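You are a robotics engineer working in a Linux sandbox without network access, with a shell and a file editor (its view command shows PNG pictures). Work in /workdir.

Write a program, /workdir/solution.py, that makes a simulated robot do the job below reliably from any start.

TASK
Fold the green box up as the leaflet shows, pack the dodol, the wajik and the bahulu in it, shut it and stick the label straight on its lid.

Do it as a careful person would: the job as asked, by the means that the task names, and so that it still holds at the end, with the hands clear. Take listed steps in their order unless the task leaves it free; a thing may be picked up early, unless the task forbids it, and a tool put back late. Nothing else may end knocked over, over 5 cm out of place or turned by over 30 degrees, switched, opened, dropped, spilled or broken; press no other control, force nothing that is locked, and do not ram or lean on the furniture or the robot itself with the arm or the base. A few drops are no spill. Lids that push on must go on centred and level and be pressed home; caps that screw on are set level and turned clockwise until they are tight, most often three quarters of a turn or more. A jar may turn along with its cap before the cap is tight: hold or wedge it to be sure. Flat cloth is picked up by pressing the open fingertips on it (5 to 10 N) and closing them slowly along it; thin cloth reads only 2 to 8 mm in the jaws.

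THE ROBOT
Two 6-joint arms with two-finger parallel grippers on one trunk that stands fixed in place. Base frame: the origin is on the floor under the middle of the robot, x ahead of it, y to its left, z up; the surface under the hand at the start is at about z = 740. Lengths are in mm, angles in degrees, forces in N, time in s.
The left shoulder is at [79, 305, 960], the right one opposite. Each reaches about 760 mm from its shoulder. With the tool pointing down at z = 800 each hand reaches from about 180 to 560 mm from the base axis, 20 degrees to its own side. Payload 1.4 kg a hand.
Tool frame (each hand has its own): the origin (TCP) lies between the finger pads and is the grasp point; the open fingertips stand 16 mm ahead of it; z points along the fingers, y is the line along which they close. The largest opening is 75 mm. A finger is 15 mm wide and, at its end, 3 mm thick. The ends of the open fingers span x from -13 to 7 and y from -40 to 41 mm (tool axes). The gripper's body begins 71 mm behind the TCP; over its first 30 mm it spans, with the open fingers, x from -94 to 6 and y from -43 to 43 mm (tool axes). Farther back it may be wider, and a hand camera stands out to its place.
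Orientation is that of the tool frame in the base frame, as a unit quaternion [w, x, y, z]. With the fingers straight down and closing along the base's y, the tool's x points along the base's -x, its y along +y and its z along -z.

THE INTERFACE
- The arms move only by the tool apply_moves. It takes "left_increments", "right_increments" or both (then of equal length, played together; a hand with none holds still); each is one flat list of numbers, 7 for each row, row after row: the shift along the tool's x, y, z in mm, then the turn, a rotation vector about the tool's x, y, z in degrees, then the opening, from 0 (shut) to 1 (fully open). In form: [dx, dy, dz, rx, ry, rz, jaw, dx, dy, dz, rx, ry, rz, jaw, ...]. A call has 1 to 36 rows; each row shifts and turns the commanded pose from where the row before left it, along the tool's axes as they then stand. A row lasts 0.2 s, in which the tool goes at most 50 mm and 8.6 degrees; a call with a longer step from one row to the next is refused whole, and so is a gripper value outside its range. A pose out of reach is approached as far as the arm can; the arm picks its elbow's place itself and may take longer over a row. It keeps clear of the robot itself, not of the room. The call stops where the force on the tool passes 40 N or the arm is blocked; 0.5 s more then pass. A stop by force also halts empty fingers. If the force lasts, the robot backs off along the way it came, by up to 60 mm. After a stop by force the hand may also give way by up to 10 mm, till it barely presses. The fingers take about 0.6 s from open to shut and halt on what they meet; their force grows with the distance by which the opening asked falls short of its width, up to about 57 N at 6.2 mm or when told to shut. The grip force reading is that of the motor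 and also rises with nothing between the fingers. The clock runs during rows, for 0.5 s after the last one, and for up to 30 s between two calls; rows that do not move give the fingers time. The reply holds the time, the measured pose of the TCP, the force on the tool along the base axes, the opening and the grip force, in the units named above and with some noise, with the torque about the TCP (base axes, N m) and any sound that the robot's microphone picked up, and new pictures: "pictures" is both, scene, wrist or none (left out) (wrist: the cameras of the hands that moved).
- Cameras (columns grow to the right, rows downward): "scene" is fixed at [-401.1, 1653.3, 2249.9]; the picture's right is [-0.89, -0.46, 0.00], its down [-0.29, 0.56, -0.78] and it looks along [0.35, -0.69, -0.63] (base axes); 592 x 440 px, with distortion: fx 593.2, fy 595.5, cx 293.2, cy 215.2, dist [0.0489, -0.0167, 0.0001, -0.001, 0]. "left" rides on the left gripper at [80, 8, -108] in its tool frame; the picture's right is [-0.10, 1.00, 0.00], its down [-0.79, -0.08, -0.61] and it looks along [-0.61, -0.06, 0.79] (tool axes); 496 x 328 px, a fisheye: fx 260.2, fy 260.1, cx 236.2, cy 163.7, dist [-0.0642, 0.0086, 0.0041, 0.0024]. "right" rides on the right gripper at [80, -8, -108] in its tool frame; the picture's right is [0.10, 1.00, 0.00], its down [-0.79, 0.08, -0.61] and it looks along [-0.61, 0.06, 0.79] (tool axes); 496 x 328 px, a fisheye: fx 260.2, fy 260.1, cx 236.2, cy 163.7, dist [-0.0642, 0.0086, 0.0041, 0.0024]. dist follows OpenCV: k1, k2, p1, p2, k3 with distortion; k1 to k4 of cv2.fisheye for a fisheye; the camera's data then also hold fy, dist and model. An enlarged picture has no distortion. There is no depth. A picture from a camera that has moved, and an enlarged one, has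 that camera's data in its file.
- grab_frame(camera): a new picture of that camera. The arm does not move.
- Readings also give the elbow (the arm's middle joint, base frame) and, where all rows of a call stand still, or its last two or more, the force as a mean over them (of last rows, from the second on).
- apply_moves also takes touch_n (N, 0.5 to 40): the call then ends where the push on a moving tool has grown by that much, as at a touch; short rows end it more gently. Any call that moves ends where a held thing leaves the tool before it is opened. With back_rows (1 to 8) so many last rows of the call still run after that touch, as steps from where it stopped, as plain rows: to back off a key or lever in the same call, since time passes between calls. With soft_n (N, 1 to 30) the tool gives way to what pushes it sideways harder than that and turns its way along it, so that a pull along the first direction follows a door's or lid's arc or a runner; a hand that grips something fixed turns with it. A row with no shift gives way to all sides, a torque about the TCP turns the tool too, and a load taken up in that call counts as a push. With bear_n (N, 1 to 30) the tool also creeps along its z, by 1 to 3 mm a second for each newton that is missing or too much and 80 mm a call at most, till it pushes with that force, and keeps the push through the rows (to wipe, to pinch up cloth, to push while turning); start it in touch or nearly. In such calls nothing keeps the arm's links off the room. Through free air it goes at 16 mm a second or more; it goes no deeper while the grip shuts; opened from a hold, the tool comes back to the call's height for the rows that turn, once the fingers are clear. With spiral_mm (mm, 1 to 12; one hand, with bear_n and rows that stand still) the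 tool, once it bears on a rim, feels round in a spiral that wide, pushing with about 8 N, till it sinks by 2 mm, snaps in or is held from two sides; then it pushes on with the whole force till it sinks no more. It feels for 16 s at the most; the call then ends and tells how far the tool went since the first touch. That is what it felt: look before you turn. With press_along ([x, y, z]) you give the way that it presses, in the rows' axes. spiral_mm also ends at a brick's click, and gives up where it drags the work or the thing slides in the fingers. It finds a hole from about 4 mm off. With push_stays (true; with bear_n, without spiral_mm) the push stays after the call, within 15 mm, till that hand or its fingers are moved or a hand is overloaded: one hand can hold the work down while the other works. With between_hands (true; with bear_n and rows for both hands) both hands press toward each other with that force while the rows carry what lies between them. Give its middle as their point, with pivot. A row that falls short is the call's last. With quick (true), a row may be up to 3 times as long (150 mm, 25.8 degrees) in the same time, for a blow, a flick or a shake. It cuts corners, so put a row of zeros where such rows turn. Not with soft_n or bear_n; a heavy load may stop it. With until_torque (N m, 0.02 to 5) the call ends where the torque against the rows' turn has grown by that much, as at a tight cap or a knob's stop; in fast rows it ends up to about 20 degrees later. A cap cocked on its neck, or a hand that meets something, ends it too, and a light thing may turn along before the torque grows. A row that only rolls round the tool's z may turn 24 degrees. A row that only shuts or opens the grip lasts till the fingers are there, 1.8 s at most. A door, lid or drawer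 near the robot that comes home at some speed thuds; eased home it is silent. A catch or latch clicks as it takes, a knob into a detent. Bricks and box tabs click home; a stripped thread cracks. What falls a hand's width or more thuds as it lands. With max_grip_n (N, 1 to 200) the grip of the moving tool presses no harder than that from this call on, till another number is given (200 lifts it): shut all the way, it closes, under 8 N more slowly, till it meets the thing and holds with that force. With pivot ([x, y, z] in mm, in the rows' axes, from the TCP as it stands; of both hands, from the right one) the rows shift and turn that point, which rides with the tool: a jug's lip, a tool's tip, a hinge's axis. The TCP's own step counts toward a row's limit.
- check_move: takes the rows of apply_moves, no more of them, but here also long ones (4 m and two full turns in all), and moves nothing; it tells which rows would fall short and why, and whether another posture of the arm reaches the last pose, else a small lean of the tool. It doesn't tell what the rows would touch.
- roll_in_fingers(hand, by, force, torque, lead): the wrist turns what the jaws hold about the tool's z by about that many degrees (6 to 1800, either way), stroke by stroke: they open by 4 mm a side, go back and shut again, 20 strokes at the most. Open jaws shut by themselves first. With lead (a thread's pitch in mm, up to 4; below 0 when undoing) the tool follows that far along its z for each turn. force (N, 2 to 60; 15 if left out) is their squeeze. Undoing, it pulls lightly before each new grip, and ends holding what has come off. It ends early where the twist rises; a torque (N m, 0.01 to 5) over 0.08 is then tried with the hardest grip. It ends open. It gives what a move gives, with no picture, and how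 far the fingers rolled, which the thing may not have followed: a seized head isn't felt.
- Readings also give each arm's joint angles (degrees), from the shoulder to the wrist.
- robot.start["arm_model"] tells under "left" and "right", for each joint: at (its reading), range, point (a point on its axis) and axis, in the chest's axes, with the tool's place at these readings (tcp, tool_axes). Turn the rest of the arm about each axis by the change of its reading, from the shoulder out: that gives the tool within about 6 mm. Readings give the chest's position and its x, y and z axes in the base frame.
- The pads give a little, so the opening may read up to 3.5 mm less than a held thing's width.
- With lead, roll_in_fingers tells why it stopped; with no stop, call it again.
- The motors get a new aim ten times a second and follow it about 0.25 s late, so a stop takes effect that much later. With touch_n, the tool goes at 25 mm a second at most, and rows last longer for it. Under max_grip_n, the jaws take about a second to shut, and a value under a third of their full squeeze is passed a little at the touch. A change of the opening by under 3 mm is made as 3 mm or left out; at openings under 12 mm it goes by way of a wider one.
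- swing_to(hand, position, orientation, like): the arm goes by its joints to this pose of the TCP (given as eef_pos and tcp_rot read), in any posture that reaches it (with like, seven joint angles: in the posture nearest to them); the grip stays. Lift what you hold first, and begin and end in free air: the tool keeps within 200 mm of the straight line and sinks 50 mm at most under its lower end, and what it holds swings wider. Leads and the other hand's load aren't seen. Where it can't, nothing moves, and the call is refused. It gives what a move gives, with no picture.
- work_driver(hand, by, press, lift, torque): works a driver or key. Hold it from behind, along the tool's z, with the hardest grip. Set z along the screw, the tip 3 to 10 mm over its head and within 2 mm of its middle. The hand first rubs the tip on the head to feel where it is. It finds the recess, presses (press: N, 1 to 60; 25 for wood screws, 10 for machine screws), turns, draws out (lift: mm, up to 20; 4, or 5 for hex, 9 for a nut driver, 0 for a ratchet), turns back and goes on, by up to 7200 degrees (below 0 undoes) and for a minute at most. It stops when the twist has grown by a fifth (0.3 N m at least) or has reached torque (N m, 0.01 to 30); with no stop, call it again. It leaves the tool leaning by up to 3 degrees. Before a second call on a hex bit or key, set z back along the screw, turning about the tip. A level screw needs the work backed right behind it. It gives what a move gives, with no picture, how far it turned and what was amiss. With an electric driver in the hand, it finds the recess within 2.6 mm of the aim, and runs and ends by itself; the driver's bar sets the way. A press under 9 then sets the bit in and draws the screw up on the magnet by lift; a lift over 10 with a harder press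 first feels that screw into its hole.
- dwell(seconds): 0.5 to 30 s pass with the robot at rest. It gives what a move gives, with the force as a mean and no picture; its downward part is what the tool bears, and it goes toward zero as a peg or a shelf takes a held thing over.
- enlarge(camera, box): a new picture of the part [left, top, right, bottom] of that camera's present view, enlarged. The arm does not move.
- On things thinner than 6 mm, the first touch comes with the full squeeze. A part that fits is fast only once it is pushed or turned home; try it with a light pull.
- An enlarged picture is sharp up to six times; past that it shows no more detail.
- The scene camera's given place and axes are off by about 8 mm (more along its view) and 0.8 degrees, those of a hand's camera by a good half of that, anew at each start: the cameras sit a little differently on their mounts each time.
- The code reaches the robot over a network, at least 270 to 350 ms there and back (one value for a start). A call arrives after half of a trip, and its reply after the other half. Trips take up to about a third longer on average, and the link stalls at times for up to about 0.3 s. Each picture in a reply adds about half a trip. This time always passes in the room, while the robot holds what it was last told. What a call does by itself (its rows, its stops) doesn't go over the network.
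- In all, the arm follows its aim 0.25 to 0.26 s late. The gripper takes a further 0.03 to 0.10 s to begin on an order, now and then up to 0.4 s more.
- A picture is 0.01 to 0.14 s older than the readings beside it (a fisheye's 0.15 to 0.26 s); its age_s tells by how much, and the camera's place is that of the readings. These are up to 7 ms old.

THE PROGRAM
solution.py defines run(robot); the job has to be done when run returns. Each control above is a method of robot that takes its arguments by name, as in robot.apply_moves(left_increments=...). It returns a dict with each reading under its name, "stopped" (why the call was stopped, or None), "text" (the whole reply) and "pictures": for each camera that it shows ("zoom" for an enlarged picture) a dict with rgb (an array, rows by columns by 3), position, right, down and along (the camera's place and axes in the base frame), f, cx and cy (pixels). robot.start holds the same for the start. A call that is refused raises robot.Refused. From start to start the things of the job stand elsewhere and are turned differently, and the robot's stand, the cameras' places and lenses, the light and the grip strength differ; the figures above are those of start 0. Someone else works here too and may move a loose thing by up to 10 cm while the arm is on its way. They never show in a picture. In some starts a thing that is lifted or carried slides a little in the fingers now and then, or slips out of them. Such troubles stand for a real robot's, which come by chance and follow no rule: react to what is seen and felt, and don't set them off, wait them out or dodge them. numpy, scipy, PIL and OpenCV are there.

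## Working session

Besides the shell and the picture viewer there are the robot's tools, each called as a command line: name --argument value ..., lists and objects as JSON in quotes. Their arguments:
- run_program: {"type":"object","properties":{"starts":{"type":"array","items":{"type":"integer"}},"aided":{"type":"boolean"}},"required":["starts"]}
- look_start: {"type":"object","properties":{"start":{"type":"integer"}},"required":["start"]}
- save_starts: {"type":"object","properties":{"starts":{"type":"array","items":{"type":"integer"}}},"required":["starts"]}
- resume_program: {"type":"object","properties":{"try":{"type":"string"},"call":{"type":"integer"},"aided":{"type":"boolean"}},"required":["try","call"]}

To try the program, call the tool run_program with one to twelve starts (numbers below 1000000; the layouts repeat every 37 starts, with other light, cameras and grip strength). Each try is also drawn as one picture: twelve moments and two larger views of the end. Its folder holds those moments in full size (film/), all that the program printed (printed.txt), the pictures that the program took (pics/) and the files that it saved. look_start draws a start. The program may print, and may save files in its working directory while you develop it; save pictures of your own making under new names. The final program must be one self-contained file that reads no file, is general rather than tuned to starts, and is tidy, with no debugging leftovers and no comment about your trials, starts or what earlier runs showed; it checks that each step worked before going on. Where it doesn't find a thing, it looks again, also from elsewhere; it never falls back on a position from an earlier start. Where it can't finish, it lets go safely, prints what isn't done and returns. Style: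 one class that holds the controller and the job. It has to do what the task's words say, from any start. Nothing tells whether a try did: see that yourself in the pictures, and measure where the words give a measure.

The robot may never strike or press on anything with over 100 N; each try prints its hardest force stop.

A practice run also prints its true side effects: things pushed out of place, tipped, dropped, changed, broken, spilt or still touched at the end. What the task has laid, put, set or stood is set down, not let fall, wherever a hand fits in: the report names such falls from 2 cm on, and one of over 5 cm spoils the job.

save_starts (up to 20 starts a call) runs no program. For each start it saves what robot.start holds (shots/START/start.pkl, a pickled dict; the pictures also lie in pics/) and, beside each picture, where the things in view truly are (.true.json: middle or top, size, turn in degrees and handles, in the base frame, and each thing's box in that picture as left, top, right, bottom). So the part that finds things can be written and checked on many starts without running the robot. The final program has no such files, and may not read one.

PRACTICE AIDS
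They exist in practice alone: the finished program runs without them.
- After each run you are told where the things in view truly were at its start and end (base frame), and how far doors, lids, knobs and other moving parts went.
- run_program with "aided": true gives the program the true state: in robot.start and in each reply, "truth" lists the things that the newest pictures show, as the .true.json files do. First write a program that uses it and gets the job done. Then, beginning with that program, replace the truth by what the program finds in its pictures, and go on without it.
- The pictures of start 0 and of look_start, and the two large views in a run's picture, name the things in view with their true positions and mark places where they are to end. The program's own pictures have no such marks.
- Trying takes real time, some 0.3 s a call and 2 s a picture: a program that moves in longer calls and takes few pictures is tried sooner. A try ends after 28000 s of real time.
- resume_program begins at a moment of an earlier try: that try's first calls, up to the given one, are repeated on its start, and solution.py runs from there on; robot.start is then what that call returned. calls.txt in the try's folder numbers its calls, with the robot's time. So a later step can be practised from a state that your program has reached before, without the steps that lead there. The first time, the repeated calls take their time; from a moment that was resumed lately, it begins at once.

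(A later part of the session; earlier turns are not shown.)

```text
truly, parts that move: green box front wall turns from 90 (shut) to 0 (open) degrees: 0 at the start, 0 to 142 on the way, 91.3 at the end; green box back wall turns from 90 (shut) to 0 (open) degrees: -0 at the start, -0.1 to 62.7 on the way, 12.9 at the end; green box left front ear turns from 90 (shut) to 0 (open) degrees: -0 at the start, -63.1 to 1.8 on the way, -25.7 at the end; green box left outer wall turns from 90 (shut) to 0 (open) degrees: -0 at the start, -0.1 to 4 on the way, 0.6 at the end; green box right front ear turns from 90 (shut) to 0 (open) degrees: -0 at the start, -11.7 to 9.8 on the way, 3.4 at the end; green box right outer wall turns from 90 (shut) to 0 (open) degrees: -0 at the start, -0.2 to 2.6 on the way, 0 at the end; green box left wall top turns from 90 (shut) to 0 (open) degrees: 0 at the start, -0.1 to 10.8 on the way, 1 at the end; green box left inner wall turns from 90 (shut) to 0 (open) degrees: 0 at the start, -0.2 to 106.4 on the way, 52.1 at the end

start 4: the program ran to its end; ended at 1136 s after 445 calls; force stops 2, the hardest at 40 N; side effects: none; picture: runs/026_start4/film.png
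truly, at the start (base frame, mm): green box middle [366.0, -59.0, 741.0], turned -118.0 degrees; dodol middle [441.0, 276.0, 749.0], turned -58.0 degrees; green box inside top [370.0, -61.0, 743.0], turned -118.0 degrees; wajik middle [244.0, 259.0, 749.0], turned -40.0 degrees; bahulu middle [591.0, 73.0, 749.0], turned 77.0 degrees; label middle [532.0, -352.0, 815.0], turned -72.0 degrees; green box left front ear middle [348.0, 85.0, 741.0], turned to -0.0 degrees (shut 90.0, open 0.0); green box right back ear middle [385.0, -204.0, 741.0], turned to 0.0 degrees (shut 90.0, open 0.0); green box right outer wall middle [305.0, -174.0, 741.0], turned to -0.0 degrees (shut 90.0, open 0.0); green box right wall top middle [289.0, -205.0, 741.0], turned to 0.0 degrees (shut 90.0, open 0.0); green box right inner wall middle [273.0, -235.0, 741.0], turned to 0.0 degrees (shut 90.0, open 0.0); green box back wall middle [442.0, -100.0, 741.0], turned to -0.0 degrees (shut 90.0, open 0.0); green box left outer wall middle [427.0, 55.0, 741.0], turned to -0.0 degrees (shut 90.0, open 0.0); green box right lid wing middle [464.0, -236.0, 741.0], turned to 0.0 degrees (shut 90.0, open 0.0); green box left wall top middle [444.0, 86.0, 741.0], turned to 0.0 degrees (shut 90.0, open 0.0); green box right front ear middle [236.0, -125.0, 741.0], turned to -0.0 degrees (shut 90.0, open 0.0)
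truly, at the end (base frame, mm): green box middle [458.0, -50.0, 766.0], turned -126.0 degrees; dodol middle [441.0, 276.0, 749.0], turned -58.0 degrees; green box inside top [462.0, -52.0, 765.0], turned -126.0 degrees; wajik middle [244.0, 259.0, 749.0], turned -40.0 degrees; bahulu middle [653.0, 76.0, 749.0], turned 79.0 degrees; label middle [532.0, -352.0, 815.0], turned -73.0 degrees; green box front wall middle [428.0, -27.0, 819.0], turned to 83.3 degrees (shut 90.0, open 0.0); green box left front ear middle [497.0, 69.0, 818.0], turned to -0.6 degrees (shut 90.0, open 0.0); green box right front ear middle [357.0, -123.0, 818.0], turned to -1.0 degrees (shut 90.0, open 0.0); green box left outer wall middle [535.0, 55.0, 766.0], turned to 0.4 degrees (shut 90.0, open 0.0); green box right outer wall middle [382.0, -155.0, 766.0], turned to 0.0 degrees (shut 90.0, open 0.0); green box left wall top middle [556.0, 83.0, 766.0], turned to 0.5 degrees (shut 90.0, open 0.0); green box back wall middle [523.0, -97.0, 742.0], turned to 25.9 degrees (shut 90.0, open 0.0); green box right wall top middle [361.0, -183.0, 766.0], turned to 0.6 degrees (shut 90.0, open 0.0); green box left inner wall middle [578.0, 96.0, 788.0], turned to 50.1 degrees (shut 90.0, open 0.0); green box right inner wall middle [357.0, -208.0, 787.0], turned to 50.4 degrees (shut 90.0, open 0.0)
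truly, parts that move: green box left front ear turns from 90 (shut) to 0 (open) degrees: -0 at the start, -7.3 to 1.3 on the way, -0.6 at the end; green box right back ear turns from 90 (shut) to 0 (open) degrees: 0 at the start, 0 to 0.8 on the way, 0.6 at the end; green box right outer wall turns from 90 (shut) to 0 (open) degrees: -0 at the start, -0.1 to 0.9 on the way, 0 at the end; green box right wall top turns from 90 (shut) to 0 (open) degrees: 0 at the start, -0.3 to 9.3 on the way, 0.6 at the end; green box right inner wall turns from 90 (shut) to 0 (open) degrees: 0 at the start, -0.3 to 104.3 on the way, 50.4 at the end; green box back wall turns from 90 (shut) to 0 (open) degrees: -0 at the start, -0.2 to 72.7 on the way, 25.9 at the end; green box left outer wall turns from 90 (shut) to 0 (open) degrees: -0 at the start, -0.1 to 2.6 on the way, 0.4 at the end; green box right lid wing turns from 90 (shut) to 0 (open) degrees: 0 at the start, 0 to 153.7 on the way, 86.6 at the end

start 5: the program ran to its end; ended at 1474 s after 524 calls; force stops 2, the hardest at 40 N; side effects: raya box flap is still touched; picture: runs/026_start5/film.png
truly, at the start (base frame, mm): green box middle [461.0, 50.0, 741.0], turned 141.0 degrees; dodol middle [574.0, 288.0, 749.0], turned 101.0 degrees; green box inside top [458.0, 47.0, 743.0], turned 141.0 degrees; wajik middle [310.0, 352.0, 749.0], turned 12.0 degrees; bahulu middle [222.0, 249.0, 749.0], turned -156.0 degrees; label middle [351.0, -298.0, 815.0], turned -94.0 degrees; green box right lid wing middle [269.0, -14.0, 741.0], turned to 0.0 degrees (shut 90.0, open 0.0); green box right inner wall middle [305.0, 174.0, 741.0], turned to 0.0 degrees (shut 90.0, open 0.0); green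 box right wall top middle [332.0, 153.0, 741.0], turned to 0.0 degrees (shut 90.0, open 0.0); green box lid middle [355.0, -82.0, 741.0], turned to -0.0 degrees (shut 90.0, open 0.0); green box tuck flap middle [305.0, -145.0, 741.0], turned to -0.0 degrees (shut 90.0, open 0.0); green box right back ear middle [316.0, 58.0, 741.0], turned to 0.0 degrees (shut 90.0, open 0.0); green box right front ear middle [420.0, 190.0, 741.0], turned to -0.0 degrees (shut 90.0, open 0.0); green box right outer wall middle [359.0, 131.0, 741.0], turned to -0.0 degrees (shut 90.0, open 0.0); green box back wall middle [408.0, -17.0, 741.0], turned to -0.0 degrees (shut 90.0, open 0.0); green box left lid wing middle [441.0, -151.0, 741.0], turned to 0.0 degrees (shut 90.0, open 0.0)
truly, at the end (base frame, mm): green box middle [573.0, -96.0, 742.0], turned 28.0 degrees; dodol middle [574.0, 288.0, 749.0], turned 101.0 degrees; green box inside top [571.0, -92.0, 744.0], turned 28.0 degrees; wajik middle [310.0, 352.0, 749.0], turned 12.0 degrees; bahulu middle [212.0, 256.0, 749.0], turned -157.0 degrees; label middle [351.0, -298.0, 815.0], turned -94.0 degrees; green box left lid wing middle [418.0, 9.0, 783.0], turned to 86.3 degrees (shut 90.0, open 0.0); green box tuck flap middle [467.0, 106.0, 795.0], turned to 63.7 degrees (shut 90.0, open 0.0); green box front wall middle [600.0, -147.0, 774.0], turned to 80.8 degrees (shut 90.0, open 0.0); green box lid middle [495.0, 53.0, 761.0], turned to -1.2 degrees (shut 90.0, open 0.0); green box left front ear middle [495.0, -203.0, 773.0], turned to -1.0 degrees (shut 90.0, open 0.0); green box left outer wall middle [458.0, -156.0, 742.0], turned to 0.3 degrees (shut 90.0, open 0.0); green box back wall middle [533.0, -20.0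, 747.0], turned to 10.9 degrees (shut 90.0, open 0.0); green box left back ear middle [429.0, -77.0, 747.0], turned to 0.8 degrees (shut 90.0, open 0.0); green box left wall top middle [427.0, -172.0, 743.0], turned to -0.1 degrees (shut 90.0, open 0.0); green box right lid wing middle [574.0, 91.0, 784.0], turned to 89.0 degrees (shut 90.0, open 0.0)
truly, parts that move: green box right lid wing turns from 90 (shut) to 0 (open) degrees: 0 at the start, 0 to 150.6 on the way, 89 at the end; green box right inner wall turns from 90 (shut) to 0 (open) degrees: 0 at the start, 0 to 83.3 on the way, 41 at the end; green box right wall top turns from 90 (shut) to 0 (open) degrees: 0 at the start, -0.6 to 11 on the way, 0.9 at the end; green box lid turns from 90 (shut) to 0 (open) degrees: -0 at the start, -3.4 to 11.8 on the way, -1.2 at the end; green box tuck flap turns from 90 (shut) to 0 (open) degrees: -0 at the start, -0 to 144.6 on the way, 63.7 at the end; green box right back ear turns from 90 (shut) to 0 (open) degrees: 0 at the start, 0 to 1.3 on the way, 0.7 at the end; green box right front ear turns from 90 (shut) to 0 (open) degrees: -0 at the start, -11.1 to -0 on the way, -1 at the end; green box right outer wall turns from 90 (shut) to 0 (open) degrees: -0 at the start, -0.1 to 4.2 on the way, 0.2 at the end

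start 13: the program ran to its end; ended at 1210 s after 453 calls; force stops 2, the hardest at 44 N; side effects: raya box right front ear is still touched; picture: runs/026_start13/film.png
truly, at the start (base frame, mm): green box middle [419.0, 20.0, 741.0], turned 156.0 degrees; dodol middle [578.0, 381.0, 749.0], turned 107.0 degrees; green box inside top [417.0, 17.0, 743.0], turned 156.0 degrees; wajik middle [562.0, 247.0, 749.0], turned 161.0 degrees; bahulu middle [400.0, 222.0, 749.0], turned 97.0 degrees; label middle [435.0, -444.0, 815.0], turned -57.0 degrees; green box lid middle [351.0, -135.0, 741.0], turned to -0.0 degrees (shut 90.0, open 0.0); green box right lid wing middle [250.0, -91.0, 741.0], turned to 0.0 degrees (shut 90.0, open 0.0); green box back wall middle [384.0, -58.0, 741.0], turned to -0.0 degrees (shut 90.0, open 0.0); green box tuck flap middle [319.0, -209.0, 741.0], turned to -0.0 degrees (shut 90.0, open 0.0); green box right back ear middle [276.0, -9.0, 741.0], turned to 0.0 degrees (shut 90.0, open 0.0); green box right front ear middle [344.0, 145.0, 741.0], turned to -0.0 degrees (shut 90.0, open 0.0); green box left lid wing middle [452.0, -179.0, 741.0], turned to 0.0 degrees (shut 90.0, open 0.0); green box front wall middle [453.0, 98.0, 741.0], turned to 0.0 degrees (shut 90.0, open 0.0); green box left back ear middle [494.0, -104.0, 741.0], turned to 0.0 degrees (shut 90.0, open 0.0); green box right outer wall middle [300.0, 72.0, 741.0], turned to -0.0 degrees (shut 90.0, open 0.0)
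truly, at the end (base frame, mm): green box middle [298.0, 47.0, 743.0], turned -176.0 degrees; dodol middle [578.0, 381.0, 749.0], turned 107.0 degrees; green box inside top [298.0, 42.0, 745.0], turned -176.0 degrees; wajik middle [562.0, 247.0, 749.0], turned 161.0 degrees; bahulu middle [401.0, 240.0, 749.0], turned 87.0 degrees; label middle [435.0, -444.0, 815.0], turned -57.0 degrees; green box front wall middle [294.0, 103.0, 776.0], turned to 83.4 degrees (shut 90.0, open 0.0); green box tuck flap middle [314.0, -170.0, 796.0], turned to 85.0 degrees (shut 90.0, open 0.0); green box lid middle [310.0, -121.0, 760.0], turned to -1.0 degrees (shut 90.0, open 0.0); green box left front ear middle [412.0, 112.0, 775.0], turned to -1.0 degrees (shut 90.0, open 0.0); green box right front ear middle [175.0, 94.0, 775.0], turned to -0.7 degrees (shut 90.0, open 0.0); green box left lid wing middle [398.0, -111.0, 783.0], turned to 86.7 degrees (shut 90.0, open 0.0); green box right lid wing middle [222.0, -124.0, 783.0], turned to 86.9 degrees (shut 90.0, open 0.0); green box back wall middle [304.0, -38.0, 747.0], turned to 11.7 degrees (shut 90.0, open 0.0); green box left outer wall middle [428.0, 56.0, 744.0], turned to 0.6 degrees (shut 90.0, open 0.0); green box right outer wall middle [168.0, 37.0, 743.0], turned to -1.0 degrees (shut 90.0, open 0.0)
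truly, parts that move: green box lid turns from 90 (shut) to 0 (open) degrees: -0 at the start, -2.8 to 9.1 on the way, -1 at the end; green box right lid wing turns from 90 (shut) to 0 (open) degrees: 0 at the start, 0 to 153.4 on the way, 86.9 at the end; green box back wall turns from 90 (shut) to 0 (open) degrees: -0 at the start, -0.3 to 62.2 on the way, 11.7 at the end; green box tuck flap turns from 90 (shut) to 0 (open) degrees: -0 at the start, -0 to 144.3 on the way, 85 at the end; green box right back ear turns from 90 (shut) to 0 (open) degrees: 0 at the start, 0 to 1.4 on the way, 1.2 at the end; green box right front ear turns from 90 (shut) to 0 (open) degrees: -0 at the start, -7.4 to -0 on the way, -0.7 at the end; green box left lid wing turns from 90 (shut) to 0 (open) degrees: 0 at the start, 0 to 150.5 on the way, 86.7 at the end; green box front wall turns from 90 (shut) to 0 (open) degrees: 0 at the start, 0 to 140 on the way, 83.4 at the end

start 25: the program ran to its end; ended at 1200 s after 470 calls; force stops 0; side effects: none; picture: runs/026_start25/film.png
truly, at the start (base frame, mm): green box middle [420.0, 9.0, 741.0], turned -116.0 degrees; dodol middle [591.0, 127.0, 749.0], turned -112.0 degrees; green box inside top [423.0, 8.0, 743.0], turned -116.0 degrees; wajik middle [548.0, 281.0, 749.0], turned 5.0 degrees; bahulu middle [399.0, 272.0, 749.0], turned -46.0 degrees; label middle [441.0, -482.0, 815.0], turned -86.0 degrees; green box right outer wall middle [363.0, -107.0, 741.0], turned to -0.0 degrees (shut 90.0, open 0.0); green box right wall top middle [347.0, -139.0, 741.0], turned to 0.0 degrees (shut 90.0, open 0.0); green box right front ear middle [292.0, -60.0, 741.0], turned to -0.0 degrees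 (shut 90.0, open 0.0); green box right inner wall middle [332.0, -169.0, 741.0], turned to 0.0 degrees (shut 90.0, open 0.0); green box left front ear middle [396.0, 153.0, 741.0], turned to -0.0 degrees (shut 90.0, open 0.0); green box right back ear middle [443.0, -134.0, 741.0], turned to 0.0 degrees (shut 90.0, open 0.0); green box front wall middle [343.0, 47.0, 741.0], turned to 0.0 degrees (shut 90.0, open 0.0); green box left outer wall middle [477.0, 126.0, 741.0], turned to -0.0 degrees (shut 90.0, open 0.0); green box left wall top middle [492.0, 158.0, 741.0], turned to 0.0 degrees (shut 90.0, open 0.0); green box left inner wall middle [507.0, 188.0, 741.0], turned to 0.0 degrees (shut 90.0, open 0.0)
truly, at the end (base frame, mm): green box middle [469.0, 111.0, 749.0], turned 157.0 degrees; dodol middle [599.0, 146.0, 749.0], turned -114.0 degrees; green box inside top [467.0, 107.0, 750.0], turned 157.0 degrees; wajik middle [548.0, 281.0, 749.0], turned 5.0 degrees; bahulu middle [399.0, 272.0, 749.0], turned -46.0 degrees; label middle [441.0, -482.0, 815.0], turned -86.0 degrees; green box right lid wing middle [323.0, -12.0, 765.0], turned to 90.4 degrees (shut 90.0, open 0.0); green box tuck flap middle [378.0, -105.0, 766.0], turned to 62.0 degrees (shut 90.0, open 0.0); green box lid middle [403.0, -45.0, 742.0], turned to -1.2 degrees (shut 90.0, open 0.0); green box back wall middle [436.0, 32.0, 742.0], turned to 8.8 degrees (shut 90.0, open 0.0); green box left lid wing middle [485.0, -79.0, 765.0], turned to 87.3 degrees (shut 90.0, open 0.0); green box right back ear middle [327.0, 80.0, 742.0], turned to 0.3 degrees (shut 90.0, open 0.0); green box left back ear middle [546.0, -12.0, 742.0], turned to 0.6 degrees (shut 90.0, open 0.0);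 green box right outer wall middle [349.0, 161.0, 749.0], turned to 0.4 degrees (shut 90.0, open 0.0); green box front wall middle [489.0, 160.0, 788.0], turned to 82.6 degrees (shut 90.0, open 0.0); green box right inner wall middle [295.0, 180.0, 774.0], turned to 50.9 degrees (shut 90.0, open 0.0)
truly, parts that move: green box right outer wall turns from 90 (shut) to 0 (open) degrees: -0 at the start, -0.1 to 4.2 on the way, 0.4 at the end; green box right wall top turns from 90 (shut) to 0 (open) degrees: 0 at the start, 0 to 12.2 on the way, 0.1 at the end; green box right front ear turns from 90 (shut) to 0 (open) degrees: -0 at the start, -8.6 to 0.1 on the way, -1.1 at the end; green box right inner wall turns from 90 (shut) to 0 (open) degrees: 0 at the start, -0.1 to 105.7 on the way, 50.9 at the end; green box left front ear turns from 90 (shut) to 0 (open) degrees: -0 at the start, -8.6 to 0.9 on the way, 0.9 at the end; green box right back ear turns from 90 (shut) to 0 (open) degrees: 0 at the start, 0 to 0.5 on the way, 0.3 at the end; green box front wall turns from 90 (shut) to 0 (open) degrees: 0 at the start, 0 to 140.6 on the way, 82.6 at the end; green box left outer wall turns from 90 (shut) to 0 (open) degrees: -0 at the start, -0.1 to 2.7 on the way, 0.2 at the end
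```

```bash
cd /workdir
cat v/dry_d.txt | cut -c1-260; python3 blk.py runs/026_start9 'lid back' '^\[|SNAG|STOP|INSP' 2 | sed -E 's/ (l[fboiw][a-z]{0,2}|r[a-z]{1,3}|llw)=[-0-9.]+//g' | cut -c1-240; python3 blk.py runs/026_start25 'lid back' '^\[|SNAG|STOP|INSP' 1 | sed -E 's/ (l[fboiw][a-z]{0,2}|r[a-z]{1,3}|llw)=[-0-9.]+//g' | cut -c1-240; ls runs/026_start25/z*; grep -h "lid turns" runs/026_*/*.txt | head -3
```

```text
                                                      ~~~~^^^^^^^^^^^^^^^^^^^^^^^^^^^^^^^^^^^^^^^^^^^^^
                                     ~~~~~^^^^^^^^
    p=Dry.__new__(Dry); p.__dict__.update(pickle.load(open(f'/workdir/sim/out/dry{n}_{stage}.pkl','rb'))); p.get_bearings=lambda:None; p.skip=stage; p.log=[]; p.clock=0; p.note_leaflet(); return p
    p=load(n%37,n) if FROM=='-' else again(n,FROM); t=time.time(); b=p.box_places[0]
  File "/workdir/dry.py", line 55, in again
  File "/workdir/dry.py", line 60, in <module>
FileNotFoundError: [Errno 2] No such file or directory: '/workdir/sim/out/dry10_dodol.pkl'
Traceback (most recent call last):
11 [ 369.  140. -171.] edge 160 | 26 steps 0 slides 320s cpu 96 |  putdodol putwajik putwajik makeroom putbahulu !is ... not done: the lid is not shut
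12 [389.  88.  53.] edge 260 | 13 steps 2 slides 403s cpu 33 |  putdodol putdodol putwajik makeroom putbahulu putbahulu >442,27,96 >488,40,105 standlidup shutlid laylabel presslabelon done
14 [ 283.  -23. -118.] edge 164 | 11 steps 1 slides 339s cpu 10 |  >417,29,115 putdodol putwajik makeroom putbahulu putbahulu standlidup shutlid laylabel presslabelon done
16 [541.  69. 121.] edge 260 | 11 steps 0 slides 348s cpu 23 |  nudge putdodol putdodol putwajik makeroom putbahulu standlidup shutlid laylabel presslabelon done
18 [440. -18. -63.] edge 260 | 12 steps 1 slides 370s cpu 34 |  putdodol nudge putwajik putwajik makeroom putbahulu >417,63,141 standlidup shutlid laylabel presslabelon done
22 [305. -53. -88.] edge 224 | 11 steps 1 slides 340s cpu 13 |  putdodol >360,-10,110 putdodol putwajik makeroom putbahulu standlidup shutlid laylabel presslabelon done
26 [441.  28. -94.] edge 260 | 13 steps 1 slides 385s cpu 47 |  nudge nudge putdodol putdodol putwajik makeroom putbahulu >417,93,-72 standlidup shutlid laylabel presslabelon done
=== lid back by right t=700 cost -69 along [-4 0 -8] box [330 -51 -116]
[286] pinch t=718 | r tip[-40 225 25] err[-7 4 -1] F[-1 1 1] w2 | l tip[-112 15 5] err[2 -2 2] F[-1 -3 18] w44 B329,-45,742,-113,0
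[288] lift t=723 | r tip[-41 132 172 ] err[-0 11 -7] F[-1 3 0] w2 | l tip[-112 15 5] err[2 -2 2] F[-1 -4 20] w44 B329,-44,743,-114,1
[293] down t=735 | r tip[-40 224 26] err[-0 8 -3] F[2 5 3] w2 | l tip[-111 15 5] err[3 -2 2] F[-2 -5 20 ] w44 B329,-45,743,-114,1
[295] over t=738 | r tip[-38 213 41] err[2 63 8 ] F[3 11 0] w2 | l tip[-112 15 5] err[3 -2 2] F[-2 -5 19] w44 B327,-43,742,-115,0
STOPPED stopped in row 2 (right hand): the arm was blocked;
look right [303] [309 -21 -122] NEW back=9(11)~1(-1)~2 tuck=83(77)~7(-1)~1 0.6s
=== lid back by right t=748 cost -75 along [ 0 -0 -10] box [309 -21 -122]
[309] pinch t=771 | r tip[55 218 53] err[3 -1 -1] F[2 -1 -0] w2 | l tip[51 12 6] err[0 -2 5 ] F[-0 -0 15] w0 B303,-13,741,-121,0
[311] lift t=774 | r tip[56 118 176] err[0 1 -0] F[0 1 -1] w2 | l tip[51 12 6] err[0 -2 4] F[-1 -1 18] w0 B303,-13,741,-121,0
[314] down t=784 | r tip[56 217 24 ] err[0 6 -3] F[-0 4 3] w2 | l tip[52 12 6] err[0 -2 4] F[-2 -2 15] w0 B303,-13,741,-121,0
[316] over t=787 | r tip[47 198 45] err[-8 53 13] F[0 12 1] w2 | l tip[53 5 6] err[ 1 -10 4] F[0 -3 16] w0 B291,-7,741,-119,0
STOPPED right hand out of reach, approached as far as the arm can row 1 (row 1: the arm would meet the other arm; short by 17.0 mm and 5.0 degrees)
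STOPPED left hand out of reach, approached as far as the arm can row 1 (row 1: the arm would meet the other arm; short by 16.0 mm and 2.0 degrees)
STOPPED left hand out of reach, approached as far as the arm can row 1 (row 1: the arm would meet the other arm; short by 19.0 mm and 1.0 degrees)
END Snag('the arm stopped: left hand out of reach, approached as far as the arm canrow 1 (row 1: the arm would meet the other arm; short by 19.0 mm and 1.0 degrees)')
[322] end t=794.1 B256,26,741,-120,0
=== lid back by right t=758 cost -73 along [-2 -2 -9] box [424 -2 167]
[324] pinch t=792 | r tip[18 229 31] err[-4 0 5] F[0 1 3] w2 | l tip[21 -12 3] err[6 5 0] F[-0 0 17 ] w0 B436,8,741,169,0
[326] lift t=797 | r tip[18 120 187] err[0 -2 2 ] F[2 2 -3] w2 | l tip[21 -12 3] err[6 5 0] F[-0 -0 15] w0 B436,8,741,169,0
[331] down t=809 | r tip[19 227 37] err[1 7 2] F[1 4 1] w2 | l tip[21 -11 3] err[6 6 0] F[-1 -0 16] w0 B436,7,741,169,0
[333] over t=811 | r tip[22 206 33] err[4 52 -5 ] F[1 11 1] w2 | l tip[19 -21 3] err[4 -3 0] F[-0 -4 16 ] w0 B440,19,741,167,0
[338] leave t=829 | r tip[15 226 102] err[-3 -1 8] F[0 -0 -0] w34 | l tip[18 -26 4] err[3 -8 1] F[-0 -3 17] w0 B450,54,741,167,0
look right [341] [437 33 165] NEW front=-15(82)~1 back=24(10)~1(-1)~3 tuck=80(54)~1 1.6s
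INSPECT True {'front': (-15, 82), 'back': (24, 10), 'lid': (-51, -1), 'tuck': (80, 54)}
look right [342] [441 47 163] NEW 0.4s
runs/026_start25/z0325.png
runs/026_start25/z0327.png
runs/026_start25/z0332.png
runs/026_start25/z0334.png
runs/026_start25/z0339.png
runs/026_start25/z0375.png
runs/026_start25/z0389.png
runs/026_start25/z0391.png
runs/026_start25/z0394.png
runs/026_start25/z0396.png
runs/026_start25/z0401.png
runs/026_start25/z0450.png
runs/026_start25/z0452.png
runs/026_start25/z0457.png
runs/026_start25/z0459.png
```

```bash
cd /workdir; wc src/*.py; ls ex sim runs | head -120
```

```text
   157    706   5108 src/00_head.py
   107    884   5626 src/01_const.py
   232   1481  12357 src/10_arm.py
   154   1174   8904 src/15_room.py
   429   3116  26476 src/20_vision.py
   171   1367  10971 src/25_things.py
   281   2029  17742 src/30_plan.py
   397   2964  23153 src/40_fold.py
   361   2564  20915 src/50_pack.py
    61    292   2790 src/60_work.py
     4      3     43 src/99_run.py
  2354  16580 134085 total
ex:
dev.py
res.py
x1.py
x2.py
x3.py
x4.py
x5.py

runs:
003_start8
004_start9
005_start9
006_start9
007_start9
008_start9
009_start9
010_start9
011_start9
012_start9
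013_start0
013_start1
013_start2
013_start9
014_start9
015_start9
016_start9
017_start9
018_start9
019_start9
020_start120
020_start157
020_start194
020_start46
020_start83
020_start9
021_start0
021_start2
021_start4
021_start5
021_start6
021_start7
021_start8
021_start9
022_start19
022_start21
022_start22
022_start23
022_start8
022_start9
023_start9
024_start19
024_start21
024_start22
024_start8
024_start9
025_start19
025_start20
025_start21
025_start22
025_start23
025_start25
025_start58
025_start8
025_start9
026_start13
026_start19
026_start2
026_start22
026_start23
026_start25
026_start4
026_start5
026_start8
026_start9

sim:
film.py
go.py
lg.sh
out
par.py
s1.py
sim.py
t1.py
t_flip.py
tr.py
```

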